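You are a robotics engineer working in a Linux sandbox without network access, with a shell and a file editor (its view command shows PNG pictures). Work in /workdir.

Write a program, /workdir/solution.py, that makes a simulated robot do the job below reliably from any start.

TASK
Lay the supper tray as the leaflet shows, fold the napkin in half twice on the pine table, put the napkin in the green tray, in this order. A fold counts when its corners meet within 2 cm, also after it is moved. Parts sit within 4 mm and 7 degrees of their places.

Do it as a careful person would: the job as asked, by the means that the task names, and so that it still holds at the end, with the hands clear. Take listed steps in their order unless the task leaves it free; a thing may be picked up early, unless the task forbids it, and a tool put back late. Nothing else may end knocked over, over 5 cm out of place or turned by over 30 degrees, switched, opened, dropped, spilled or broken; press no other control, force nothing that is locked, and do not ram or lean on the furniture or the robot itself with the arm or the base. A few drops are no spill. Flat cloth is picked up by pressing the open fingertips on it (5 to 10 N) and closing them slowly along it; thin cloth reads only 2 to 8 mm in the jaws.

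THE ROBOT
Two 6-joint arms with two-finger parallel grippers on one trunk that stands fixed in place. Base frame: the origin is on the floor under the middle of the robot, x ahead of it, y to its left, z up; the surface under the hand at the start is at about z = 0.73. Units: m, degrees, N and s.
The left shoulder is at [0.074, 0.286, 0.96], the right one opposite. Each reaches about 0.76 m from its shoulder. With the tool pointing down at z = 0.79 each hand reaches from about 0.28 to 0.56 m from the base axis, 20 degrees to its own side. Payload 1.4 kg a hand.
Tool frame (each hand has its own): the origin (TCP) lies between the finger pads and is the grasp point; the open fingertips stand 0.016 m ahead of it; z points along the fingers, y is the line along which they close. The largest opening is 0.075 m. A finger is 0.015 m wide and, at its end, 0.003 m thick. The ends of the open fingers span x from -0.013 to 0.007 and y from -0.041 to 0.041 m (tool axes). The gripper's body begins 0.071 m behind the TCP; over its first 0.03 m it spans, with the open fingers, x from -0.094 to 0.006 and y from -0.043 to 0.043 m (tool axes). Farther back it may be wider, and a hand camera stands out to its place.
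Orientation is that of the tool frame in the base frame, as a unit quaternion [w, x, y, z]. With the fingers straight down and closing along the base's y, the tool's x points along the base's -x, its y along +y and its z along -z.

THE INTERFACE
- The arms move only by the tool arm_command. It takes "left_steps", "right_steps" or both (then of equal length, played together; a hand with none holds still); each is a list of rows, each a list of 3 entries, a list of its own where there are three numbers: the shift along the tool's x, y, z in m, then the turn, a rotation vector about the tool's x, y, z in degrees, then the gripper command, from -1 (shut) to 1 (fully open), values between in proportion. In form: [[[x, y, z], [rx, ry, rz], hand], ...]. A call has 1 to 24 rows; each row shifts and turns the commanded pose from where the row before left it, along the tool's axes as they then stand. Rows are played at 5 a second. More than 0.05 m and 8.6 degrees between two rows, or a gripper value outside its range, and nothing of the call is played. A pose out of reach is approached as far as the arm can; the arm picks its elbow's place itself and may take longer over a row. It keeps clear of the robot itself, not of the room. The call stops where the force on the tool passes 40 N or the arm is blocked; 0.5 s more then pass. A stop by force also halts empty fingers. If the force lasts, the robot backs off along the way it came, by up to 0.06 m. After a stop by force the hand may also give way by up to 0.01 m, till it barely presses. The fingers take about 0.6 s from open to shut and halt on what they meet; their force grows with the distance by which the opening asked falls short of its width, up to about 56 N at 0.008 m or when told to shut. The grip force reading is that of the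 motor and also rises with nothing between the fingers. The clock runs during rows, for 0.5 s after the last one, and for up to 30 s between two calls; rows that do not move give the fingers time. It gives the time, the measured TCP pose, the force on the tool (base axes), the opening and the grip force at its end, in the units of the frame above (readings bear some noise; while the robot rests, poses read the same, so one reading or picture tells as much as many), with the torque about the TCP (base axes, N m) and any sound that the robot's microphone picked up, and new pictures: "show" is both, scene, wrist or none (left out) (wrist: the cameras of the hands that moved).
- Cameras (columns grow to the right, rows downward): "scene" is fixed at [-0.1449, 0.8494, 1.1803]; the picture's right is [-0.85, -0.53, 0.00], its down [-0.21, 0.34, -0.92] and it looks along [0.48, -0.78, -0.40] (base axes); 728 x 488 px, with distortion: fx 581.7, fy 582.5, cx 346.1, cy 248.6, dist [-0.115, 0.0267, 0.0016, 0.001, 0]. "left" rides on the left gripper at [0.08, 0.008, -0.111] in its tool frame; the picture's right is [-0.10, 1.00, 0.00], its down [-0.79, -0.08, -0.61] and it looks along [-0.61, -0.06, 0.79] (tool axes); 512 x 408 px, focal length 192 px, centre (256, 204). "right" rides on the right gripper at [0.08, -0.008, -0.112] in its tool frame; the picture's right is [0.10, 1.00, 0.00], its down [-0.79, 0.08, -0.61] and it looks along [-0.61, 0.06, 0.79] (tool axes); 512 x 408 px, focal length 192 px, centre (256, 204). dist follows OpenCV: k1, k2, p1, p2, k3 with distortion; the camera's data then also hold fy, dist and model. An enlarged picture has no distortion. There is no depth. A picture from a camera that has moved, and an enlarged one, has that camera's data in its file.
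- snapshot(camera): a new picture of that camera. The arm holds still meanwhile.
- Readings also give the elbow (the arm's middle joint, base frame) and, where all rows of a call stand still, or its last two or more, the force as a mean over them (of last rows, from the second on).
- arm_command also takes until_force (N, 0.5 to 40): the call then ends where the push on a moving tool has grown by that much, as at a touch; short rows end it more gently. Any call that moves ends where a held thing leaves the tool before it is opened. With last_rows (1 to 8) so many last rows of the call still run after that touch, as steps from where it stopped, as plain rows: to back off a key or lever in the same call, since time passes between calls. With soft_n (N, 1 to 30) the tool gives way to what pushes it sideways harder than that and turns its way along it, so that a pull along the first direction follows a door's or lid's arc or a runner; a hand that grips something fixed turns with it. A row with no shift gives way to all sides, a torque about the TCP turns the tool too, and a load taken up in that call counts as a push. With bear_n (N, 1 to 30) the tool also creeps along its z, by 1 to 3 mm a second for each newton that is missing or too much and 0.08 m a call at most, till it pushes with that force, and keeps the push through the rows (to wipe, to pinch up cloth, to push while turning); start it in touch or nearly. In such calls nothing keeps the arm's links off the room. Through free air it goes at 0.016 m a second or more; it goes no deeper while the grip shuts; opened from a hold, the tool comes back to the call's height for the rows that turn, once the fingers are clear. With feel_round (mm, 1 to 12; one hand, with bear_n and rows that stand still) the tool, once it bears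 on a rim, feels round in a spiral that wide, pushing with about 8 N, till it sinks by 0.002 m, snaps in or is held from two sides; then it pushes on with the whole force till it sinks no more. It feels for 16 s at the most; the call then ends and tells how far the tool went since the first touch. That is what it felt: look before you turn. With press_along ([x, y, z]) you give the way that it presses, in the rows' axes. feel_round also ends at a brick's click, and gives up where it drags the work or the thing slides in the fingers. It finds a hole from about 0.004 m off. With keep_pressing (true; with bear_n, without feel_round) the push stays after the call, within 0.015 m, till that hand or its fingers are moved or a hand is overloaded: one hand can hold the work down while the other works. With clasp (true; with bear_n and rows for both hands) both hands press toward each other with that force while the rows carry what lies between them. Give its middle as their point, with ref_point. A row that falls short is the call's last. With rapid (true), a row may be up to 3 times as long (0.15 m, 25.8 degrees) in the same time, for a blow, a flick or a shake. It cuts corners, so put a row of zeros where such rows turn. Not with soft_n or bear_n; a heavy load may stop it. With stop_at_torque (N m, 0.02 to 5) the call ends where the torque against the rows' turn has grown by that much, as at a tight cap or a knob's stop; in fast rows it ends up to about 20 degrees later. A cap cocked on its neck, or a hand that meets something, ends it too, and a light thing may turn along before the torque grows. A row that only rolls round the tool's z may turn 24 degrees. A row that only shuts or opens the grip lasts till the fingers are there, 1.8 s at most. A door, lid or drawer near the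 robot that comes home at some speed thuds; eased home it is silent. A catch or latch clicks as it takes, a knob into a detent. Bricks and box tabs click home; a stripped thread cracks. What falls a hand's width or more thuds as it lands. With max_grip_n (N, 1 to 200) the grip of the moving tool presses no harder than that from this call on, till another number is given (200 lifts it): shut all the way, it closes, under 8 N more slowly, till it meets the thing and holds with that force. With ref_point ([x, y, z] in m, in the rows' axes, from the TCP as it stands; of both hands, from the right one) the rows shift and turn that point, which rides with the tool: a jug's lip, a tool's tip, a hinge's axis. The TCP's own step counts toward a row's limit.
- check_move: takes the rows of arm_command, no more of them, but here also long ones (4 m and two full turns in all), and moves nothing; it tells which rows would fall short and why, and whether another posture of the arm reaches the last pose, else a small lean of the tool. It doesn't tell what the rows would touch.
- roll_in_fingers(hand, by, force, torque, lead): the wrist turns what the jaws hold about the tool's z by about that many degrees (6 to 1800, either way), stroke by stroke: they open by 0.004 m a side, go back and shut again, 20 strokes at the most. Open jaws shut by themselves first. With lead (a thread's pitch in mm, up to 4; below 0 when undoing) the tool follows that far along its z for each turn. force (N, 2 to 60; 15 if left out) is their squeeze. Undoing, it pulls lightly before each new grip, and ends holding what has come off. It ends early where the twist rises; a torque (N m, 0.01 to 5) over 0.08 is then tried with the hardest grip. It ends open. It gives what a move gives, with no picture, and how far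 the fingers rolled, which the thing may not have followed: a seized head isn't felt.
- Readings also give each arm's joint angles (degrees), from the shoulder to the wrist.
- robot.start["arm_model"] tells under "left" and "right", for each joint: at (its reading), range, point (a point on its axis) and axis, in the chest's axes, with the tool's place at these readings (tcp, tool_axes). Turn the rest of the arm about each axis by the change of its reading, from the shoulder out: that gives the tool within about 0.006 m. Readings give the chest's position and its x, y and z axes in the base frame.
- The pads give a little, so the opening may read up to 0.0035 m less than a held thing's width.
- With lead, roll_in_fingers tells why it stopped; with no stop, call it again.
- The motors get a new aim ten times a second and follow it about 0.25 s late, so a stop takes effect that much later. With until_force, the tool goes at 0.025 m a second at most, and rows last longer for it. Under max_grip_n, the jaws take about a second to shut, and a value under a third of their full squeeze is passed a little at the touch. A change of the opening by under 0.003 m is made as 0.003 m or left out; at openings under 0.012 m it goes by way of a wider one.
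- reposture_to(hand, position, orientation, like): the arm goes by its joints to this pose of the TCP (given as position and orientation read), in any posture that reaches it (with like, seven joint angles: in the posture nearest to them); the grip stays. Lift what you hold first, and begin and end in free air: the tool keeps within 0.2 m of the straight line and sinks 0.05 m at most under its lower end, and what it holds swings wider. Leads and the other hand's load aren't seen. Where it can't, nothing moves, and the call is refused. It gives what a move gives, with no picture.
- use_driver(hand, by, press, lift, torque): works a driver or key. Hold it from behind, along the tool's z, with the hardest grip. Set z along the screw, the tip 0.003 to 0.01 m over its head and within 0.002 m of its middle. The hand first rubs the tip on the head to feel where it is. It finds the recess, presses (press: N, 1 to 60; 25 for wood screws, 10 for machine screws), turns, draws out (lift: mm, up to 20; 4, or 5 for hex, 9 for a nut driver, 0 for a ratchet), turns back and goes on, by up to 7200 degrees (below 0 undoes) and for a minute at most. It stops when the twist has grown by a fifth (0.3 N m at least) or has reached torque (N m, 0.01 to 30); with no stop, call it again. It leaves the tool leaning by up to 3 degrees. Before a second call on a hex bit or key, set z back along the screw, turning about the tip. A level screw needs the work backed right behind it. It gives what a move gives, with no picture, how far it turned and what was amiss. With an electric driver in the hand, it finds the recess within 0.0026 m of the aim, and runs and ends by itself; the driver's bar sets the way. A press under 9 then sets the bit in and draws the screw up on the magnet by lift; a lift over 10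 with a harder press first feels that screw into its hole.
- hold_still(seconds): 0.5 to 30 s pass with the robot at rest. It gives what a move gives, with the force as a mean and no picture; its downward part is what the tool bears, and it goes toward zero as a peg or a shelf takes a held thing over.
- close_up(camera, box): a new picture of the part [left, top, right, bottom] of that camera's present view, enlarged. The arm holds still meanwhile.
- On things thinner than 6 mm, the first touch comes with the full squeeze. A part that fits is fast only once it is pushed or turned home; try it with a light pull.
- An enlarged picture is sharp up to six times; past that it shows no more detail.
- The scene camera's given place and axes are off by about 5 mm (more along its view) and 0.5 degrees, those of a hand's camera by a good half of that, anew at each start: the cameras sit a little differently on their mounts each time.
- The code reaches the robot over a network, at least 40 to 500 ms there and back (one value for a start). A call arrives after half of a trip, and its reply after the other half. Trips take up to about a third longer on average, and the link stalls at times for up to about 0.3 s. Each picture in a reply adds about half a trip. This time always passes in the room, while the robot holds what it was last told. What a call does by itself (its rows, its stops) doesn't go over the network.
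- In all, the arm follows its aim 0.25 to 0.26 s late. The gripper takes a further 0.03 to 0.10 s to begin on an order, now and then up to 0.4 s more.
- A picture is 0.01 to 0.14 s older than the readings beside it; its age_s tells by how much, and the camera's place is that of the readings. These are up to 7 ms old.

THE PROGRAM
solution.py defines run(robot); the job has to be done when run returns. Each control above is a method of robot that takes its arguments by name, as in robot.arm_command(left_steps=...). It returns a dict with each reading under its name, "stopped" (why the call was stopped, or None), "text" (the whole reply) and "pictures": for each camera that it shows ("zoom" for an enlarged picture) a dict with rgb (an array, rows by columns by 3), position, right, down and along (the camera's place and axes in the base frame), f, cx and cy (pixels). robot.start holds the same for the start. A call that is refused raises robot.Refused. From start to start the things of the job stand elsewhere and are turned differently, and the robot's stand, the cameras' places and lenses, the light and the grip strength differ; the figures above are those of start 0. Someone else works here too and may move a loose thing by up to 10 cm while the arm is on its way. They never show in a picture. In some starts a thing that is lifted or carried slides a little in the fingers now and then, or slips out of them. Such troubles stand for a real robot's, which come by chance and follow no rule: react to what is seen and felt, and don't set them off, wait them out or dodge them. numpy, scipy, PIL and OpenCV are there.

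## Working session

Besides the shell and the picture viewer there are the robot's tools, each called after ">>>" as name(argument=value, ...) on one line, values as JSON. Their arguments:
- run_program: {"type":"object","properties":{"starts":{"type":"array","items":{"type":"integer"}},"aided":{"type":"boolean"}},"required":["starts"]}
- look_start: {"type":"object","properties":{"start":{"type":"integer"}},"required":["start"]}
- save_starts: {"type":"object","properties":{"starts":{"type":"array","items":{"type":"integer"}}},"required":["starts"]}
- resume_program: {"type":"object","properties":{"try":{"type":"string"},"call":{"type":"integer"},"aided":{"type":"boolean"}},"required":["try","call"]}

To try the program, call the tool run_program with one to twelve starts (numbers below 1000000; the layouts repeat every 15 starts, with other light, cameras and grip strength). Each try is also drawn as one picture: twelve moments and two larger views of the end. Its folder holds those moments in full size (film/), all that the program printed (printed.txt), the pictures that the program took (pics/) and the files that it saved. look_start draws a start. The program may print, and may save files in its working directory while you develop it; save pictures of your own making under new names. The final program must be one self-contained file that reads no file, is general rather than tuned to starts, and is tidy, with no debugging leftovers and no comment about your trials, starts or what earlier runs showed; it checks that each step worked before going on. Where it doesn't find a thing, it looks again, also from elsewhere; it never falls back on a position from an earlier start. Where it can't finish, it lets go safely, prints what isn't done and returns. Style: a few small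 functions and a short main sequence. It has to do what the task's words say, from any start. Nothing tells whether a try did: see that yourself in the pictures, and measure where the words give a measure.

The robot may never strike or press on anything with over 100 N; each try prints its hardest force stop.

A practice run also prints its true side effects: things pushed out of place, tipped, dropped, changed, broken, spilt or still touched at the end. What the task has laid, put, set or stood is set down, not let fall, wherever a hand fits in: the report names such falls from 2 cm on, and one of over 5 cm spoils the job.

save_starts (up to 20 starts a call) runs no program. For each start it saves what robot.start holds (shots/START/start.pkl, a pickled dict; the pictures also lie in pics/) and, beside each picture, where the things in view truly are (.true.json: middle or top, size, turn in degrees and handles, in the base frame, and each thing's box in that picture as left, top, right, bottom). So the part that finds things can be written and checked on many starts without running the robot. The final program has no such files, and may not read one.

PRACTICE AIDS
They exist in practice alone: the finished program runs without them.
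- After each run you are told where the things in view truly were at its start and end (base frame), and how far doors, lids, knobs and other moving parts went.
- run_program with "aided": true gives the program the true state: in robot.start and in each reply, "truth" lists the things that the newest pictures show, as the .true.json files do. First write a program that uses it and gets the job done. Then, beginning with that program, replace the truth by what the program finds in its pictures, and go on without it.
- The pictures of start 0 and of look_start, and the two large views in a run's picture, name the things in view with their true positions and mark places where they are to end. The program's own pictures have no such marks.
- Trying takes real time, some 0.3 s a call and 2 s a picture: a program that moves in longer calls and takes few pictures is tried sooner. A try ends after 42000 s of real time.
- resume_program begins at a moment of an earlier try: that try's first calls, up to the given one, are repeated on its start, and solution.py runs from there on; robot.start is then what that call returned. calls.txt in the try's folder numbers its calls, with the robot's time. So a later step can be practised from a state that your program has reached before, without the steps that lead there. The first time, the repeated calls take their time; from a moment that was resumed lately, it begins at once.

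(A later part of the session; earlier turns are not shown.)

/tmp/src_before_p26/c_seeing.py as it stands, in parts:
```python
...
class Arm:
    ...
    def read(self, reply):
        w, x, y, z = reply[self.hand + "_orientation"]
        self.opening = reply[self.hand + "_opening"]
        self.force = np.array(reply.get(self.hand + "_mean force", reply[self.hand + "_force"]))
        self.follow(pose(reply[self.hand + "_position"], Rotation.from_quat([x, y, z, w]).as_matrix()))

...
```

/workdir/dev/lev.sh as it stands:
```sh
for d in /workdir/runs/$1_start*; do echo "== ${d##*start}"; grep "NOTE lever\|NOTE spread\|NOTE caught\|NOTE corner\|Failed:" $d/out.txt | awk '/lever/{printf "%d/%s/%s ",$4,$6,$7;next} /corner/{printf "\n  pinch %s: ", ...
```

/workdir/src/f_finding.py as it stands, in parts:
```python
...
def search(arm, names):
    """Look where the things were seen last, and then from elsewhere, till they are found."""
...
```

>>> run_program(starts=[544,604,529,469,409,619,634,478,427,411,400,433], aided=true)

```text
start 544: the program ran to its end; ended at 603 s after 394 calls; force stops 0; side effects: none; picture: runs/115_start544/film.png
truly, at the start (base frame, m): rice bowl middle [0.593, -0.245, 0.757], turned -170.0 degrees; relish dish middle [0.555, -0.375, 0.743], turned 107.0 degrees; tea cup middle [0.656, -0.368, 0.759], turned 129.0 degrees; long chopstick middle [0.318, -0.061, 0.747], turned 112.0 degrees; long chopstick middle [0.354, -0.047, 0.747], turned 112.0 degrees; napkin middle [0.572, -0.002, 0.731], its own corners [[0.726, -0.18, 0.731], [0.748, 0.142, 0.731], [0.426, 0.169, 0.735], [0.405, -0.153, 0.731]], 100% lying open; pine table top [0.648, -0.06, 0.73], turned 90.0 degrees; basket top [0.424, 0.273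, 0.735], turned -80.0 degrees; chopstick stand middle [0.336, -0.054, 0.736], turned -68.0 degrees; supper tray middle [0.383, -0.335, 0.742], turned -90.0 degrees; green tray middle [0.424, 0.273, 0.745], turned -80.0 degrees
truly, at the end (base frame, m): rice bowl middle [0.406, -0.257, 0.762], turned -167.0 degrees; relish dish middle [0.413, -0.352, 0.748], turned 107.0 degrees; tea cup middle [0.411, -0.429, 0.764], turned 115.0 degrees; long chopstick middle [0.323, -0.336, 0.753], turned 90.0 degrees; long chopstick middle [0.331, -0.335, 0.753], turned 90.0 degrees; napkin middle [0.423, 0.281, 0.739], its own corners [[0.512, 0.214, 0.737], [0.512, 0.216, 0.738], [0.51, 0.225, 0.74], [0.506, 0.218, 0.736]], 26% lying open; pine table top [0.648, -0.06, 0.73], turned 90.0 degrees; basket top [0.426, 0.277, 0.735], turned -80.0 degrees; chopstick stand middle [0.336, -0.054, 0.736], turned -68.0 degrees; green tray middle [0.426, 0.277, 0.745], turned -80.0 degrees; supper tray middle [0.383, -0.335, 0.742], turned -90.0 degrees

start 604: the program ran to its end; ended at 628 s after 401 calls; force stops 0; side effects: none; picture: runs/115_start604/film.png
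truly, at the start (base frame, m): rice bowl middle [0.593, -0.245, 0.757], turned -170.0 degrees; relish dish middle [0.555, -0.375, 0.743], turned 107.0 degrees; tea cup middle [0.656, -0.368, 0.759], turned 129.0 degrees; long chopstick middle [0.318, -0.061, 0.747], turned 112.0 degrees; long chopstick middle [0.354, -0.047, 0.747], turned 112.0 degrees; napkin middle [0.572, -0.002, 0.731], its own corners [[0.726, -0.18, 0.731], [0.748, 0.142, 0.731], [0.426, 0.169, 0.735], [0.405, -0.153, 0.731]], 100% lying open; pine table top [0.648, -0.06, 0.73], turned 90.0 degrees; basket top [0.424, 0.273, 0.735], turned -80.0 degrees; chopstick stand middle [0.336, -0.054, 0.736], turned -68.0 degrees; supper tray middle [0.383, -0.335, 0.742], turned -90.0 degrees; green tray middle [0.424, 0.273, 0.745], turned -80.0 degrees
truly, at the end (base frame, m): rice bowl middle [0.405, -0.256, 0.762], turned -168.0 degrees; relish dish middle [0.412, -0.353, 0.748], turned 108.0 degrees; tea cup middle [0.412, -0.429, 0.764], turned 115.0 degrees; long chopstick middle [0.323, -0.334, 0.753], turned 90.0 degrees; long chopstick middle [0.331, -0.335, 0.753], turned 90.0 degrees; napkin middle [0.413, 0.269, 0.738], its own corners [[0.498, 0.204, 0.737], [0.496, 0.184, 0.736], [0.499, 0.217, 0.749], [0.492, 0.21, 0.736]], 29% lying open; pine table top [0.648, -0.06, 0.73], turned 90.0 degrees; basket top [0.425, 0.272, 0.735], turned -80.0 degrees; chopstick stand middle [0.336, -0.054, 0.736], turned -68.0 degrees; green tray middle [0.425, 0.272, 0.745], turned -80.0 degrees; supper tray middle [0.383, -0.335, 0.742], turned -90.0 degrees

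start 529: the program ran to its end; ended at 492 s after 378 calls; force stops 0; side effects: none; picture: runs/115_start529/film.png
truly, at the start (base frame, m): rice bowl middle [0.593, -0.245, 0.757], turned -170.0 degrees; relish dish middle [0.555, -0.375, 0.743], turned 107.0 degrees; tea cup middle [0.656, -0.368, 0.759], turned 129.0 degrees; long chopstick middle [0.318, -0.061, 0.747], turned 112.0 degrees; long chopstick middle [0.354, -0.047, 0.747], turned 112.0 degrees; napkin middle [0.572, -0.002, 0.731], its own corners [[0.726, -0.18, 0.731], [0.748, 0.142, 0.731], [0.426, 0.169, 0.735], [0.405, -0.153, 0.731]], 100% lying open; pine table top [0.648, -0.06, 0.73], turned 90.0 degrees; basket top [0.424, 0.273, 0.735], turned -80.0 degrees; chopstick stand middle [0.336, -0.054, 0.736], turned -68.0 degrees; supper tray middle [0.383, -0.335, 0.742], turned -90.0 degrees; green tray middle [0.424, 0.273, 0.745], turned -80.0 degrees
truly, at the end (base frame, m): rice bowl middle [0.406, -0.257, 0.762], turned -167.0 degrees; relish dish middle [0.412, -0.353, 0.748], turned 107.0 degrees; tea cup middle [0.411, -0.429, 0.764], turned 130.0 degrees; long chopstick middle [0.323, -0.335, 0.753], turned 89.0 degrees; long chopstick middle [0.331, -0.336, 0.753], turned 90.0 degrees; napkin middle [0.422, 0.269, 0.739], its own corners [[0.514, 0.206, 0.737], [0.515, 0.21, 0.738], [0.513, 0.224, 0.743], [0.505, 0.213, 0.736]], 27% lying open; pine table top [0.648, -0.06, 0.73], turned 90.0 degrees; basket top [0.425, 0.267, 0.735], turned -80.0 degrees; chopstick stand middle [0.336, -0.054, 0.736], turned -68.0 degrees; supper tray middle [0.383, -0.335, 0.742], turned -90.0 degrees; green tray middle [0.425, 0.267, 0.745], turned -80.0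 degrees

start 469: the program ran to its end; ended at 460 s after 356 calls; force stops 0; side effects: none; picture: runs/115_start469/film.png
truly, at the start (base frame, m): rice bowl middle [0.593, -0.245, 0.757], turned -170.0 degrees; relish dish middle [0.555, -0.375, 0.743], turned 107.0 degrees; tea cup middle [0.656, -0.368, 0.759], turned 129.0 degrees; long chopstick middle [0.318, -0.061, 0.747], turned 112.0 degrees; long chopstick middle [0.354, -0.047, 0.747], turned 112.0 degrees; napkin middle [0.572, -0.002, 0.731], its own corners [[0.726, -0.18, 0.731], [0.748, 0.142, 0.731], [0.426, 0.169, 0.735], [0.405, -0.153, 0.731]], 100% lying open; pine table top [0.648, -0.06, 0.73], turned 90.0 degrees; basket top [0.424, 0.273, 0.735], turned -80.0 degrees; supper tray middle [0.383, -0.335, 0.742], turned -90.0 degrees; chopstick stand middle [0.336, -0.054, 0.736], turned -68.0 degrees; green tray middle [0.424, 0.273, 0.745], turned -80.0 degrees
truly, at the end (base frame, m): rice bowl middle [0.406, -0.257, 0.762], turned -167.0 degrees; relish dish middle [0.412, -0.352, 0.748], turned 106.0 degrees; tea cup middle [0.411, -0.428, 0.764], turned 115.0 degrees; long chopstick middle [0.32, -0.335, 0.753], turned 90.0 degrees; long chopstick middle [0.331, -0.335, 0.753], turned 90.0 degrees; napkin middle [0.417, 0.292, 0.739], its own corners [[0.512, 0.228, 0.737], [0.508, 0.232, 0.738], [0.505, 0.241, 0.745], [0.502, 0.233, 0.736]], 26% lying open; pine table top [0.648, -0.06, 0.73], turned 90.0 degrees; basket top [0.425, 0.273, 0.735], turned -80.0 degrees; chopstick stand middle [0.336, -0.054, 0.736], turned -68.0 degrees; supper tray middle [0.383, -0.335, 0.742], turned -90.0 degrees; green tray middle [0.425, 0.273, 0.745],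 turned -80.0 degrees

start 409: the program ran to its end; ended at 525 s after 372 calls; force stops 0; side effects: none; picture: runs/115_start409/film.png
truly, at the start (base frame, m): rice bowl middle [0.593, -0.245, 0.757], turned -170.0 degrees; relish dish middle [0.555, -0.375, 0.743], turned 107.0 degrees; tea cup middle [0.656, -0.368, 0.759], turned 129.0 degrees; long chopstick middle [0.318, -0.061, 0.747], turned 112.0 degrees; long chopstick middle [0.354, -0.047, 0.747], turned 112.0 degrees; napkin middle [0.572, -0.002, 0.731], its own corners [[0.726, -0.18, 0.731], [0.748, 0.142, 0.731], [0.426, 0.169, 0.735], [0.405, -0.153, 0.731]], 100% lying open; pine table top [0.648, -0.06, 0.73], turned 90.0 degrees; basket top [0.424, 0.273, 0.735], turned -80.0 degrees; supper tray middle [0.383, -0.335, 0.742], turned -90.0 degrees; chopstick stand middle [0.336, -0.054, 0.736], turned -68.0 degrees; green tray middle [0.424, 0.273, 0.745], turned -80.0 degrees
truly, at the end (base frame, m): rice bowl middle [0.406, -0.258, 0.762], turned -165.0 degrees; relish dish middle [0.413, -0.353, 0.748], turned 108.0 degrees; tea cup middle [0.413, -0.43, 0.764], turned 115.0 degrees; long chopstick middle [0.322, -0.337, 0.753], turned 90.0 degrees; long chopstick middle [0.331, -0.336, 0.753], turned 90.0 degrees; napkin middle [0.418, 0.273, 0.739], its own corners [[0.52, 0.223, 0.737], [0.469, 0.263, 0.739], [0.506, 0.223, 0.738], [0.508, 0.22, 0.736]], 26% lying open; pine table top [0.648, -0.06, 0.73], turned 90.0 degrees; basket top [0.425, 0.276, 0.735], turned -80.0 degrees; chopstick stand middle [0.336, -0.054, 0.736], turned -68.0 degrees; green tray middle [0.425, 0.276, 0.745], turned -80.0 degrees; supper tray middle [0.383, -0.335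, 0.742], turned -90.0 degrees

start 619: the program ran to its end; ended at 598 s after 451 calls; force stops 0; side effects: none; picture: runs/115_start619/film.png
truly, at the start (base frame, m): rice bowl middle [0.593, -0.245, 0.757], turned -170.0 degrees; relish dish middle [0.555, -0.375, 0.743], turned 107.0 degrees; tea cup middle [0.656, -0.368, 0.759], turned 129.0 degrees; long chopstick middle [0.318, -0.061, 0.747], turned 112.0 degrees; long chopstick middle [0.354, -0.047, 0.747], turned 112.0 degrees; napkin middle [0.572, -0.002, 0.731], its own corners [[0.726, -0.18, 0.731], [0.748, 0.142, 0.731], [0.426, 0.169, 0.735], [0.405, -0.153, 0.731]], 100% lying open; pine table top [0.648, -0.06, 0.73], turned 90.0 degrees; basket top [0.424, 0.273, 0.735], turned -80.0 degrees; chopstick stand middle [0.336, -0.054, 0.736], turned -68.0 degrees; supper tray middle [0.383, -0.335, 0.742], turned -90.0 degrees; green tray middle [0.424, 0.273, 0.745], turned -80.0 degrees
truly, at the end (base frame, m): rice bowl middle [0.406, -0.257, 0.762], turned -169.0 degrees; relish dish middle [0.414, -0.354, 0.748], turned 107.0 degrees; tea cup middle [0.412, -0.43, 0.764], turned 115.0 degrees; long chopstick middle [0.321, -0.336, 0.753], turned 90.0 degrees; long chopstick middle [0.331, -0.336, 0.753], turned 90.0 degrees; napkin middle [0.413, 0.283, 0.742], its own corners [[0.508, 0.278, 0.736], [0.463, 0.241, 0.736], [0.501, 0.204, 0.754], [0.496, 0.273, 0.736]], 30% lying open; pine table top [0.648, -0.06, 0.73], turned 90.0 degrees; basket top [0.426, 0.27, 0.735], turned -79.0 degrees; chopstick stand middle [0.336, -0.054, 0.736], turned -68.0 degrees; supper tray middle [0.383, -0.335, 0.742], turned -90.0 degrees; green tray middle [0.426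, 0.27, 0.745], turned -79.0 degrees

start 634: the program ran to its end; ended at 758 s after 415 calls; force stops 0; side effects: none; picture: runs/115_start634/film.png
truly, at the start (base frame, m): rice bowl middle [0.593, -0.245, 0.757], turned -170.0 degrees; relish dish middle [0.555, -0.375, 0.743], turned 107.0 degrees; tea cup middle [0.656, -0.368, 0.759], turned 129.0 degrees; long chopstick middle [0.318, -0.061, 0.747], turned 112.0 degrees; long chopstick middle [0.354, -0.047, 0.747], turned 112.0 degrees; napkin middle [0.572, -0.002, 0.731], its own corners [[0.726, -0.18, 0.731], [0.748, 0.142, 0.731], [0.426, 0.169, 0.735], [0.405, -0.153, 0.731]], 100% lying open; pine table top [0.648, -0.06, 0.73], turned 90.0 degrees; basket top [0.424, 0.273, 0.735], turned -80.0 degrees; chopstick stand middle [0.336, -0.054, 0.736], turned -68.0 degrees; supper tray middle [0.383, -0.335, 0.742], turned -90.0 degrees; green tray middle [0.424, 0.273, 0.745], turned -80.0 degrees
truly, at the end (base frame, m): rice bowl middle [0.404, -0.257, 0.762], turned -168.0 degrees; relish dish middle [0.411, -0.354, 0.748], turned 108.0 degrees; tea cup middle [0.411, -0.429, 0.764], turned 100.0 degrees; long chopstick middle [0.32, -0.335, 0.753], turned 90.0 degrees; long chopstick middle [0.331, -0.335, 0.753], turned 90.0 degrees; napkin middle [0.421, 0.293, 0.739], its own corners [[0.519, 0.255, 0.737], [0.514, 0.222, 0.736], [0.502, 0.229, 0.743], [0.513, 0.259, 0.736]], 29% lying open; pine table top [0.648, -0.06, 0.73], turned 90.0 degrees; basket top [0.424, 0.278, 0.735], turned -79.0 degrees; chopstick stand middle [0.336, -0.054, 0.736], turned -68.0 degrees; supper tray middle [0.383, -0.335, 0.742], turned -90.0 degrees; green tray middle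 [0.424, 0.278, 0.745], turned -79.0 degrees

start 478: the program ran to its end; ended at 358 s after 318 calls; force stops 0; side effects: none; picture: runs/115_start478/film.png
truly, at the start (base frame, m): rice bowl middle [0.527, -0.175, 0.757], turned 95.0 degrees; relish dish middle [0.569, -0.304, 0.743], turned 71.0 degrees; tea cup middle [0.519, -0.417, 0.759], turned -30.0 degrees; long chopstick middle [0.225, 0.083, 0.747], turned 114.0 degrees; long chopstick middle [0.26, 0.098, 0.747], turned 114.0 degrees; napkin middle [0.453, 0.034, 0.731], its own corners [[0.646, -0.102, 0.731], [0.589, 0.216, 0.731], [0.271, 0.164, 0.731], [0.328, -0.147, 0.741]], 100% lying open; pine table top [0.548, -0.01, 0.73], turned 90.0 degrees; basket top [0.353, 0.321, 0.735], turned -91.0 degrees; chopstick stand middle [0.242, 0.091, 0.736], turned -66.0 degrees; supper tray middle [0.283, -0.285, 0.742], turned -90.0 degrees; green tray middle [0.353, 0.321, 0.745], turned -91.0 degrees
truly, at the end (base frame, m): rice bowl middle [0.306, -0.206, 0.762], turned 96.0 degrees; relish dish middle [0.312, -0.303, 0.748], turned 87.0 degrees; tea cup middle [0.312, -0.379, 0.764], turned -30.0 degrees; long chopstick middle [0.222, -0.284, 0.753], turned 90.0 degrees; long chopstick middle [0.253, -0.266, 0.739], turned 91.0 degrees; napkin middle [0.469, 0.034, 0.73], its own corners [[0.639, -0.129, 0.731], [0.629, 0.195, 0.731], [0.307, 0.188, 0.731], [0.322, -0.133, 0.731]], 100% lying open; pine table top [0.548, -0.01, 0.73], turned 90.0 degrees; basket top [0.353, 0.321, 0.735], turned -91.0 degrees; supper tray middle [0.283, -0.285, 0.742], turned -90.0 degrees; green tray middle [0.353, 0.321, 0.745], turned -91.0 degrees; chopstick stand middle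 [0.242, 0.091, 0.736], turned -66.0 degrees

start 427: the program ran to its end; ended at 503 s after 402 calls; force stops 0; side effects: none; picture: runs/115_start427/film.png
truly, at the start (base frame, m): rice bowl middle [0.62, -0.2, 0.757], turned -170.0 degrees; relish dish middle [0.544, -0.357, 0.743], turned 109.0 degrees; tea cup middle [0.695, -0.385, 0.759], turned 22.0 degrees; long chopstick middle [0.29, 0.008, 0.747], turned 87.0 degrees; long chopstick middle [0.328, 0.005, 0.747], turned 87.0 degrees; napkin middle [0.507, 0.036, 0.731], its own corners [[0.673, -0.132, 0.731], [0.672, 0.191, 0.731], [0.351, 0.195, 0.735], [0.35, -0.124, 0.731]], 100% lying open; pine table top [0.648, -0.01, 0.73], turned 90.0 degrees; basket top [0.482, 0.301, 0.735], turned -89.0 degrees; chopstick stand middle [0.309, 0.006, 0.736], turned -93.0 degrees; supper tray middle [0.383, -0.285, 0.742], turned -90.0 degrees; green tray middle [0.482, 0.301, 0.745], turned -89.0 degrees
truly, at the end (base frame, m): rice bowl middle [0.406, -0.206, 0.762], turned -167.0 degrees; relish dish middle [0.413, -0.301, 0.748], turned 112.0 degrees; tea cup middle [0.415, -0.379, 0.764], turned 5.0 degrees; long chopstick middle [0.322, -0.286, 0.753], turned 89.0 degrees; long chopstick middle [0.334, -0.285, 0.753], turned 90.0 degrees; napkin middle [0.471, 0.314, 0.739], its own corners [[0.558, 0.249, 0.737], [0.55, 0.227, 0.736], [0.554, 0.25, 0.74], [0.547, 0.248, 0.736]], 27% lying open; pine table top [0.648, -0.01, 0.73], turned 90.0 degrees; basket top [0.482, 0.301, 0.735], turned -89.0 degrees; chopstick stand middle [0.309, 0.006, 0.736], turned -93.0 degrees; supper tray middle [0.383, -0.285, 0.742], turned -90.0 degrees; green tray middle [0.482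, 0.301, 0.745], turned -89.0 degrees

start 411: the program ran to its end; ended at 494 s after 312 calls; force stops 0; side effects: none; picture: runs/115_start411/film.png
truly, at the start (base frame, m): rice bowl middle [0.517, -0.218, 0.757], turned -164.0 degrees; relish dish middle [0.717, -0.376, 0.743], turned 162.0 degrees; tea cup middle [0.495, -0.363, 0.759], turned 15.0 degrees; long chopstick middle [0.286, -0.032, 0.747], turned 96.0 degrees; long chopstick middle [0.324, -0.028, 0.747], turned 96.0 degrees; napkin middle [0.481, -0.026, 0.74], its own corners [[0.608, -0.142, 0.731], [0.602, 0.091, 0.731], [0.378, 0.108, 0.731], [0.386, -0.133, 0.731]], 55% lying open; pine table top [0.598, -0.06, 0.73], turned 90.0 degrees; basket top [0.439, 0.25, 0.735], turned -102.0 degrees; supper tray middle [0.333, -0.335, 0.742], turned -90.0 degrees; chopstick stand middle [0.305, -0.03, 0.736], turned -84.0 degrees; green tray middle [0.439, 0.25, 0.745], turned -102.0 degrees
truly, at the end (base frame, m): rice bowl middle [0.356, -0.257, 0.762], turned -159.0 degrees; relish dish middle [0.363, -0.353, 0.748], turned -153.0 degrees; tea cup middle [0.364, -0.43, 0.764], turned 15.0 degrees; long chopstick middle [0.273, -0.334, 0.752], turned 90.0 degrees; long chopstick middle [0.282, -0.335, 0.753], turned 90.0 degrees; napkin middle [0.433, 0.258, 0.739], its own corners [[0.497, 0.167, 0.736], [0.5, 0.17, 0.737], [0.502, 0.179, 0.738], [0.496, 0.179, 0.736]], 27% lying open; pine table top [0.598, -0.06, 0.73], turned 90.0 degrees; basket top [0.439, 0.25, 0.735], turned -102.0 degrees; chopstick stand middle [0.305, -0.03, 0.736], turned -84.0 degrees; supper tray middle [0.333, -0.335, 0.742], turned -90.0 degrees; green tray middle [0.439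, 0.25, 0.745], turned -102.0 degrees

start 400: the program ran to its end; ended at 478 s after 338 calls; force stops 0; side effects: none; picture: runs/115_start400/film.png
truly, at the start (base frame, m): rice bowl middle [0.601, -0.277, 0.757], turned 127.0 degrees; relish dish middle [0.547, -0.458, 0.743], turned 118.0 degrees; tea cup middle [0.65, -0.457, 0.759], turned 7.0 degrees; long chopstick middle [0.338, -0.084, 0.747], turned 94.0 degrees; long chopstick middle [0.376, -0.081, 0.747], turned 94.0 degrees; napkin middle [0.521, -0.045, 0.735], its own corners [[0.669, -0.227, 0.731], [0.698, 0.095, 0.731], [0.385, 0.123, 0.751], [0.356, -0.188, 0.741]], 100% lying open; pine table top [0.648, -0.11, 0.73], turned 90.0 degrees; basket top [0.413, 0.197, 0.735], turned -92.0 degrees; chopstick stand middle [0.357, -0.082, 0.736], turned -86.0 degrees; supper tray middle [0.383, -0.385, 0.742], turned -90.0 degrees; green tray middle [0.413, 0.197, 0.745], turned -92.0 degrees
truly, at the end (base frame, m): rice bowl middle [0.404, -0.308, 0.762], turned 130.0 degrees; relish dish middle [0.413, -0.401, 0.748], turned 104.0 degrees; tea cup middle [0.411, -0.478, 0.764], turned -8.0 degrees; long chopstick middle [0.321, -0.387, 0.753], turned 90.0 degrees; long chopstick middle [0.331, -0.386, 0.753], turned 90.0 degrees; napkin middle [0.406, 0.209, 0.739], its own corners [[0.491, 0.128, 0.736], [0.496, 0.136, 0.738], [0.467, 0.142, 0.743], [0.482, 0.138, 0.736]], 27% lying open; pine table top [0.648, -0.11, 0.73], turned 90.0 degrees; basket top [0.413, 0.197, 0.735], turned -92.0 degrees; chopstick stand middle [0.357, -0.082, 0.736], turned -86.0 degrees; green tray middle [0.413, 0.197, 0.745], turned -92.0 degrees; supper tray middle [0.383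, -0.385, 0.742], turned -90.0 degrees

start 433: the program ran to its end; ended at 457 s after 373 calls; force stops 0; side effects: none; picture: runs/115_start433/film.png
truly, at the start (base frame, m): rice bowl middle [0.527, -0.175, 0.757], turned 95.0 degrees; relish dish middle [0.569, -0.304, 0.743], turned 71.0 degrees; tea cup middle [0.519, -0.417, 0.759], turned -30.0 degrees; long chopstick middle [0.225, 0.083, 0.747], turned 114.0 degrees; long chopstick middle [0.26, 0.098, 0.747], turned 114.0 degrees; napkin middle [0.453, 0.034, 0.731], its own corners [[0.646, -0.102, 0.731], [0.589, 0.216, 0.731], [0.271, 0.164, 0.731], [0.328, -0.147, 0.741]], 100% lying open; pine table top [0.548, -0.01, 0.73], turned 90.0 degrees; basket top [0.353, 0.321, 0.735], turned -91.0 degrees; supper tray middle [0.283, -0.285, 0.742], turned -90.0 degrees; chopstick stand middle [0.242, 0.091, 0.736], turned -66.0 degrees; green tray middle [0.353, 0.321, 0.745], turned -91.0 degrees
truly, at the end (base frame, m): rice bowl middle [0.306, -0.207, 0.762], turned 97.0 degrees; relish dish middle [0.314, -0.301, 0.748], turned -18.0 degrees; tea cup middle [0.312, -0.378, 0.764], turned -30.0 degrees; long chopstick middle [0.223, -0.285, 0.753], turned 89.0 degrees; long chopstick middle [0.233, -0.285, 0.753], turned 90.0 degrees; napkin middle [0.354, 0.328, 0.738], its own corners [[0.432, 0.246, 0.737], [0.429, 0.248, 0.738], [0.429, 0.257, 0.739], [0.424, 0.251, 0.736]], 26% lying open; pine table top [0.548, -0.01, 0.73], turned 90.0 degrees; basket top [0.353, 0.321, 0.735], turned -91.0 degrees; chopstick stand middle [0.242, 0.091, 0.736], turned -66.0 degrees; supper tray middle [0.283, -0.285, 0.742], turned -90.0 degrees; green tray middle [0.353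, 0.321, 0.745], turned -91.0 degrees
```

```bash
cd /workdir/dev; bash lev.sh 115 | grep -A6 "== \(544\|604\|529\|469\|409\|619\|634\)" | cut -c1-200; cat > res.py <<'E'
import glob,re,sys,itertools,numpy as np
for f in sorted(glob.glob('/workdir/runs/%s_start*/out.txt'%sys.argv[1])):
    t=open(f,errors='ignore').read(); s=int(f.split('start')[1].split('/')[0]); o=[]
    for k in ('FOLD1','FOLD2','TRAY'):
        m=re.findall(r'napkin %s (\[\[.*\]\])'%k,t)
        if m:
            c=np.array(eval(m[-1]))*1e3
            o.append('%s %.0f'%(k,max(np.linalg.norm(c[i]-c[j]) for i,j in ([(0,3),(1,2)] if k=='FOLD1' else itertools.combinations(range(4),2)))))
    P=[np.hypot(*list(map(float,m.split()))[:2]) for m in re.findall(r'FINAL.*true-place \[(.*?)\]',t)[-5:]]
    print(s,'L%d'%(s%15),'parts %.1f'%max(P or [-1]),*o,'held',re.findall(r'HELD \[([\d.]+)\]',t),'surplus',re.findall(r'surplus (\S+)',t),'|',*[l[:60] for l in t.splitlines() if l.startswith(('Trying','Not done','Traceback'))])
E
python3 res.py 115
```

```text
== 409
 |g 16s1   |g 15s11  caught
  pinch 0.0016: 0/21/0.09 4/26/0.18 8/26/0.17 11/27/0.14 15/27/0.13 19/27/0.15 23/29/0.11 27/30/0.15 32/32/0.36 37/35/0.6 42/37/0.76 48/39/0.26 
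     NOTE caught [ -49. -144.    6.] [0.425, 0.276, 0.745] -80.0 0
 |g 56s45   |g 7s34   |g 0s3   |g 1s3   |g 42s25   |g 1s5  
== 411
 |g 69s138   |g 2s17   |g 3s3   |g 3s5  
--
== 469
 |g 16s2   |g 14s16  caught
  pinch 0.0017: 0/19/0.06 4/23/0.06 8/24/0.09 11/24/0.06 15/23/0.05 18/24/0.07 22/25/0.04 27/29/0.16 32/34/0.38 37/38/0.58 43/40/0.77 49/41/0.85 55/42/0.33 
     NOTE caught [ -26. -146.   15.] [0.425, 0.273, 0.745] -80.0 0
 |g 194s101   |g 7s19   |g 6s18   |g 2s14  
== 478
 |g 29s-4   |g 1s-1  <run_path>.Failed: the second chopstick is not in its place
--
== 529
 |g 16s0   |g 16s13  caught
  pinch 0.0018: 0/19/0.09 4/23/0.16 7/24/0.13 10/24/0.11 14/24/0.09 17/27/0.14 22/31/0.11 26/34/0.16 31/37/0.32 36/41/0.42 42/44/0.82 47/46/1.0 53/46/0.28 
     NOTE caught [ -46. -144.    1.] [0.425, 0.267, 0.745] -80.0 0
 |g 104s55   |g 10s61   |g 2s5   |g 1s5  
== 544
 |g 16s1   |g 13s17  caught
  pinch 0.0017: 0/16/0.15 4/20/0.12 7/20/0.15 11/20/0.16 14/19/0.18 18/21/0.18 23/24/0.21 28/29/0.29 33/34/0.41 38/37/0.53 44/39/0.75 50/40/0.75 57/41/0.88 
     NOTE caught [ -42. -157.    4.] [0.426, 0.277, 0.745] -80.0 0
 |g 41s75   |g 26s50   |g 17s47   |g 35s34   |g 5s32   |g 7s35   |g 25s25   |g 5s20   |g 5s20   |g 2s11  
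== 604
 |g 17s0   |g 14s15  caught
  pinch 0.0017: 0/15/0.11 4/20/0.16 8/20/0.22 12/20/0.28 16/22/0.36 20/24/0.54 24/25/0.75 28/26/0.84 33/27/1.04 37/28/0.23 
     NOTE caught [ -38. -148.   10.] [0.425, 0.272, 0.745] -80.0 0
 |g 29s46   |g 5s23   |g 0s1   |g 0s2  
== 619
 |g 17s0   |g 15s17  caught
  pinch 0.0016: 0/18/0.12 4/24/0.15 8/25/0.13 12/26/0.18 15/26/0.16 19/27/0.16 23/29/0.12 27/32/0.15 32/35/0.3 38/38/0.51 43/40/0.77 48/41/0.29 
     NOTE caught [ -30. -130.   20.] [0.426, 0.27, 0.745] -79.0 0
 |g 58s42   |g 2s16   |g 3s17   |g 2s5  
== 634
 |g 16s0   |g 17s15  caught
  pinch 0.0062: 
     NOTE caught [ -16. -103.    5.] [0.424, 0.275, 0.745] -80.0 0
 |g 171s0   |g 45s19  caught
  pinch 0.0016: 0/16/0.1 4/20/0.13 8/21/0.14 11/20/0.15 14/21/0.19 18/23/0.24 23/26/0.29 28/30/0.3 32/34/0.31 38/38/0.55 44/40/0.71 50/41/0.72 57/42/0.76 
     NOTE caught [ -15. -104.    5.] [0.424, 0.278, 0.745] -79.0 0
400 L10 parts 2.2 FOLD1 50 FOLD2 35 TRAY 30 held ['1.5', '2.2'] surplus ['0.0'] |
409 L4 parts 2.2 FOLD1 11 FOLD2 57 TRAY 65 held ['2.4'] surplus ['1.1'] | Trying the first fold again: its middle line was missed
411 L6 parts 1.4 FOLD1 8 FOLD2 19 TRAY 13 held ['2.7'] surplus ['0.0'] |
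427 L7 parts 2.0 FOLD1 9 FOLD2 21 TRAY 24 held ['10.1', '2.4', '2.8'] surplus ['10.0'] |
433 L13 parts 2.2 FOLD1 9 FOLD2 13 TRAY 12 held ['2.5'] surplus ['1.0'] | Trying the relish dish again: the relish dish is no longer t
469 L4 parts 2.2 FOLD1 14 FOLD2 13 TRAY 17 held ['2.3'] surplus ['0.0'] |
478 L13 parts -1.0 held [] surplus [] | Trying the second chopstick again: the second chopstick is n Trying the second chopstick again: the second chopstick is n Trying the second chopstick again: the second chopstick is n Trying the second chopstick again: the second chopstick is n Trying the second chopstick again: the fingers missed the se Trying the second chopstick again: the second chopstick is n Not done: laying the tray, the first fold, the second fold,  Traceback (most recent call last):
529 L4 parts 2.2 FOLD1 10 FOLD2 19 TRAY 19 held ['0.0', '4.0', '2.6'] surplus ['0.0'] |
544 L4 parts 2.0 FOLD1 13 FOLD2 13 TRAY 12 held ['8.7', '2.1'] surplus ['0.0'] |
604 L4 parts 2.0 FOLD1 9 FOLD2 35 TRAY 36 held ['8.3', '2.6'] surplus ['0.0'] | Trying again: a pose is out of reach
619 L4 parts 2.2 FOLD1 21 FOLD2 47 TRAY 76 held ['1.8', '2.4', '8.8', '5.6', '2.0', '2.6', '3.4'] surplus ['19.8'] | Trying again: the fingers do not hold the two layers neatly
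634 L4 parts 2.2 FOLD1 10 FOLD2 33 TRAY 37 held ['1.6', '8.8', '2.2'] surplus ['0.0'] |
```

```bash
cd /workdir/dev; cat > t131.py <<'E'
import glob,re,sys,itertools,numpy as np,collections
R=collections.defaultdict(list)
for f in sorted(glob.glob('/workdir/runs/*_start*/out.txt')):
    run=int(f.split('/')[-2][:3])
    if run not in (76,79,89,98,99,100,105,106,115,*map(int,sys.argv[1:])): continue
    t=open(f,errors='ignore').read(); s=int(f.split('start')[1].split('/')[0])
    m=re.findall(r'napkin TRAY (\[\[.*\]\])',t); d=99
    if m: c=np.array(eval(m[-1]))*1e3; d=max(np.linalg.norm(c[i]-c[j]) for i,j in itertools.combinations(range(4),2))
    h=re.findall(r'HELD \[([\d.]+)\]',t); n=t.count('napkin scooped')
    R[s%15].append('%d%s'%(d,'r'*max(n-1,0)+'j'*(bool(h) and float(h[0])>4)))
for k in sorted(R): print('L%d'%k,' '.join(R[k]))
E
python3 t131.py; for s in 604 619 634 409 427 529; do echo "== $s"; sed -n '/napkin FOLD1/,/napkin FOLD2/p' ../runs/115_start$s/out.txt | grep "napkin \(FOLD\|pressed\|scooped\|down\|wings\)\|NOTE end \|HELD\|unjam\|Trying\|gaps" | sed 's/0\.\([0-9]\{3\}\)/\1/g' | cut -c1-130 | head -24; done
```

```text
L0 16 99 10 14
L1 16 13 12j
L2 14 14 18rj 14 49r 12 33j
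L3 17 13
L4 99 99 10rr 24 20 99j 16 16 12 18 16r 99 64 16 19rr 11j 35j 76rrrr 37r
L5 5 21 99 11 14 14 12 15j
L6 13 11 13 37rrrrj 10 10 13 13 13
L7 17 16 99 32r 15 18rj 15 14 10 14 23rj
L8 33rrj 14 47j 12 18
L9 25 10rj 12 30 13 14 12 11
L10 24rj 15 17 99 16 12 9 25 18 10 30r
L11 14 12 14 13
L12 12 13 11 18 15
L13 12 15 16 67rj 11j 11 99
L14 12 12rj 19 14 13
== 604
  napkin FOLD1 [[662, -307, 732], [615, 011, 737], [0.61, 014, 731], [657, -0.3, 731]] 746 0.53
  napkin pressed [[661, -307, 732], [613, 011, 737], [608, 013, 731], [657, -0.3, 731]] 744 0.53
   NOTE end 4 5
   HELD [8.3] [7.7]
   HELD [2.6] [7.8]
   NOTE unjam 2.6
  napkin scooped [[661, -294, 732], [593, 018, 731], [597, 017, 731], [655, -292, 731]] 756 0.5
   NOTE end 5 10
  napkin down [[662, -299, 731], [626, -229, 752], [628, -231, 748], [655, -292, 731]] 775 0.25
   NOTE gaps []
  napkin wings [[662, -298, 732], [0.66, -315, 731], [655, -299, 746], [656, -292, 731]] 757 0.28
  napkin FOLD2 [[662, -299, 732], [659, -315, 731], [655, -299, 746], [655, -292, 731]] 757 0.28
== 619
  napkin FOLD1 [[669, -298, 731], [619, 019, 735], [612, 0.02, 731], [662, -0.29, 731]] 745 0.53
  napkin pressed [[669, -298, 731], [613, 019, 736], [0.61, 021, 731], [662, -0.29, 731]] 744 0.53
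   NOTE end 0 6
   HELD [1.8] [11.2]
  napkin scooped [[667, -0.28, 732], [592, 025, 731], [599, 002, 731], [659, -278, 731]] 756 0.49
   NOTE end 3 0
   HELD [2.4] [7.4]
  napkin scooped [[664, -265, 732], [572, 036, 734], [0.58, 034, 731], [654, -266, 731]] 759 0.47
   NOTE end -1 10
   HELD [8.8] [8.0]
   HELD [5.6] [9.7]
   NOTE unjam 5.6
   HELD [2.0] [7.3]
   NOTE unjam 2.0
  napkin scooped [[663, -257, 731], [0.57, 037, 0.74], [586, 048, 731], [651, -259, 731]] 755 0.49
Trying again: the fingers do not hold the two layers neatly
  napkin FOLD1 [[663, -257, 731], [571, 041, 737], [588, 051, 731], [651, -259, 731]] 754 0.49
  napkin pressed [[663, -257, 731], [574, 045, 735], [589, 051, 731], [651, -259, 731]] 754 0.5
   NOTE end 5 -6
   HELD [2.6] [8.2]
  napkin scooped [[661, -234, 731], [565, 052, 745], [571, 062, 738], [647, -239, 731]] 759 0.46
   NOTE end 4 8
   HELD [3.4] [13.1]
  napkin scooped [[0.66, -227, 731], [574, 0.03, 774], [587, 051, 763], [644, -235, 731]] 774 0.45
== 634
  napkin FOLD1 [[0.67, -299, 731], [615, 019, 739], [611, 019, 738], [664, -291, 731]] 745 0.53
  napkin pressed [[0.67, -299, 731], [613, 019, 739], [609, 0.02, 738], [664, -291, 731]] 744 0.53
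   NOTE end 3 5
   HELD [1.6] [6.4]
  napkin scooped [[0.67, -288, 732], [598, 022, 744], [591, 023, 739], [664, -282, 731]] 0.75 0.51
   NOTE end -5 -1
   HELD [8.8] [8.3]
   HELD [2.2] [7.4]
   NOTE unjam 2.2
  napkin scooped [[669, -279, 732], [597, 0.02, 762], [577, 027, 735], [663, -275, 731]] 765 0.5
   NOTE end 3 16
  napkin down [[0.67, -0.28, 732], [646, -233, 786], [0.61, -0.22, 758], [664, -275, 731]] 786 0.24
   NOTE gaps []
  napkin wings [[0.67, -0.28, 732], [663, -307, 733], [652, -301, 744], [664, -275, 731]] 0.76 0.29
  napkin FOLD2 [[0.67, -0.28, 732], [663, -308, 732], [649, -303, 738], [663, -275, 731]] 0.76 0.29
== 409
  napkin FOLD1 [[665, -296, 731], [618, 023, 731], [608, 028, 731], [659, -287, 731]] 745 0.53
  napkin pressed [[665, -294, 731], [0.61, 024, 731], [602, 028, 731], [659, -284, 731]] 742 0.53
   NOTE end 1 7
   HELD [2.4] [10.2]
  napkin scooped [[668, -265, 731], [574, 037, 733], [581, 039, 733], [657, -269, 731]] 761 0.49
   NOTE end 8 21
  napkin down [[669, -266, 731], [618, -203, 756], [618, -0.21, 778], [657, -269, 731]] 778 0.25
   NOTE gaps [-32. -24. -16.  -8.   0.]
  napkin wings [[669, -266, 731], [0.62, -229, 736], [645, -266, 753], [657, -269, 731]] 776 0.26
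   NOTE gaps []
  napkin wings [[0.67, -265, 731], [617, -231, 736], [649, -264, 739], [658, -269, 731]] 0.76 0.26
  napkin FOLD2 [[0.67, -266, 731], [623, -234, 733], [655, -0.28, 731], [658, -0.27, 731]] 759 0.27
== 427
  napkin FOLD1 [[678, -309, 732], [0.63, 0.01, 732], [625, 016, 732], [672, -302, 731]] 746 0.53
  napkin pressed [[678, -309, 731], [629, 011, 732], [624, 016, 732], [672, -302, 731]] 742 0.53
   NOTE end -5 2
   HELD [10.1] [7.8]
   HELD [2.4] [5.8]
   NOTE unjam 2.4
  napkin scooped [[679, -287, 731], [612, 0.01, 751], [0.62, 021, 732], [0.67, -0.29, 731]] 764 0.51
   NOTE end -3 7
   HELD [2.8] [12.3]
  napkin scooped [[677, -273, 731], [597, 0.03, 0.74], [598, 028, 735], [666, -275, 731]] 764 0.47
   NOTE end 4 32
  napkin down [[678, -274, 731], [653, -205, 742], [654, -0.21, 736], [666, -275, 731]] 781 0.25
   NOTE gaps []
  napkin wings [[678, -274, 731], [672, -293, 731], [0.67, -273, 738], [666, -275, 731]] 763 0.28
  napkin FOLD2 [[679, -273, 731], [674, -293, 731], [672, -273, 736], [667, -275, 731]] 763 0.28
== 529
  napkin FOLD1 [[668, -303, 731], [619, 015, 732], [615, 017, 732], [662, -295, 731]] 745 0.52
  napkin pressed [[668, -303, 731], [618, 015, 733], [615, 017, 732], [662, -295, 731]] 743 0.53
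   NOTE end 5 5
   HELD [0.0] [6.2]
  napkin scooped [[666, -295, 732], [614, 022, 732], [612, 023, 731], [661, -289, 731]] 744 0.52
   NOTE end 1 7
   HELD [4.0] [4.9]
  napkin scooped [[663, -283, 732], [0.6, 031, 732], [0.6, 032, 731], [658, -278, 731]] 748 0.5
   NOTE end -1 3
   HELD [2.6] [7.2]
  napkin scooped [[663, -275, 732], [589, 035, 733], [591, 035, 731], [656, -273, 731]] 753 0.49
   NOTE end 4 26
  napkin down [[665, -0.28, 732], [618, -198, 775], [623, -199, 758], [656, -273, 731]] 779 0.26
   NOTE gaps []
  napkin wings [[664, -0.28, 732], [665, -289, 731], [664, -271, 0.74], [656, -273, 731]] 753 0.28
  napkin FOLD2 [[664, -0.28, 732], [665, -289, 731], [664, -271, 738], [656, -273, 731]] 752 0.28
```

```bash
cd /workdir/dev; cat > t132.py <<'E'
import glob,re,sys,itertools,numpy as np,collections,pickle,os
out=[]
for f in sorted(glob.glob('/workdir/runs/*_start*/out.txt')):
    run=int(f.split('/')[-2][:3])
    if run not in (58,76,79,89,98,99,100,105,106,115): continue
    t=open(f,errors='ignore').read(); s=int(f.split('start')[1].split('/')[0])
    if 'napkin pressed' not in t or 'napkin scooped' not in t: continue
    seg=t[t.index('napkin pressed'):t.index('napkin scooped')]
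    c=np.array(eval(re.search(r'(\[\[.*\]\])',seg)[1]))*1e3
    k=int(re.search(r'reaching right (\d+)',seg)[1]); h=re.findall(r'HELD \[([\d.]+)\] \[(.*?)\]',seg)
    dp=re.search(r'drift press \[(.*?)\]\[(.*?)\]',seg); de=re.search(r'drift ease \[(.*?)\]\[(.*?)\]',seg)
    m=re.findall(r'napkin TRAY (\[\[.*\]\])',t); d=99
    if m: q=np.array(eval(m[-1]))*1e3; d=max(np.linalg.norm(q[i]-q[j]) for i,j in itertools.combinations(range(4),2))
    e=c[1:3].mean(0); r=c[[0,3]].mean(0); yaw=np.degrees(np.arctan2(r[0]-e[0],e[1]-r[1])); mid=e[:2]-74*np.array([np.cos(np.radians(yaw)),np.sin(np.radians(yaw))])
    out.append(dict(run=run,s=s,L=s%15,dist=np.hypot(mid[0]-74,mid[1]+286),tilt=20+2*k,yaw=yaw,h=float(h[0][0]),z=float(h[0][1]),d=d,n=t.count('napkin scooped'),cz=c[1:3,2].max()-730,dp=np.array((dp[1]+' '+dp[2]).split(),float),de=np.array((de[1]+' '+de[2]).split(),float)))
pickle.dump(out,open('t132.pkl','wb'))
for L in range(15):
    o=[x for x in out if x['L']==L]
    if o: print('L%-2d n=%2d dist %.0f tilt %.0f yaw %.0f'%(L,len(o),*[np.mean([x[k] for x in o]) for k in('dist','tilt','yaw')]),'held',' '.join('%.1f%s'%(x['h'],'*'*(x['d']>20)) for x in o))
for nm,sel in (('good',lambda x:2.05<x['h']<4),('thin',lambda x:x['h']<=2.05),('jam',lambda x:x['h']>=4)):
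    o=[x for x in out if sel(x)]; print(nm,len(o),'fail',sum(x['d']>20 for x in o),'dp',np.mean([x['dp'] for x in o],0).round(2),np.std([x['dp'] for x in o],0).round(1),'z',np.mean([x['z'] for x in o]).round(1),'cz',np.mean([x['cz'] for x in o]).round(1))
E
python3 t132.py
```

```text
Traceback (most recent call last):
  File "/workdir/dev/t132.py", line 19, in <module>
    if o: print('L%-2d n=%2d dist %.0f tilt %.0f yaw %.0f'%(L,len(o),*[np.mean([x[k] for x in o]) for k in('dist','tilt','yaw')]),'held',' '.join('%.1f%s'%(x['h'],'*'*(x['d']>20)) for x in o))
                                                                                                                                         ~~~~~~~~^^^^^^^^^^^^^^^^^^^^^^^^^^^^^^^^^^^^^^^^^^^^^^
  File "/workdir/dev/t132.py", line 19, in <genexpr>
    if o: print('L%-2d n=%2d dist %.0f tilt %.0f yaw %.0f'%(L,len(o),*[np.mean([x[k] for x in o]) for k in('dist','tilt','yaw')]),'held',' '.join('%.1f%s'%(x['h'],'*'*(x['d']>20)) for x in o))
                                                                                                                                                                   ~~~^^~~~~~~~~~~
TypeError: can't multiply sequence by non-int of type 'numpy.bool'
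```

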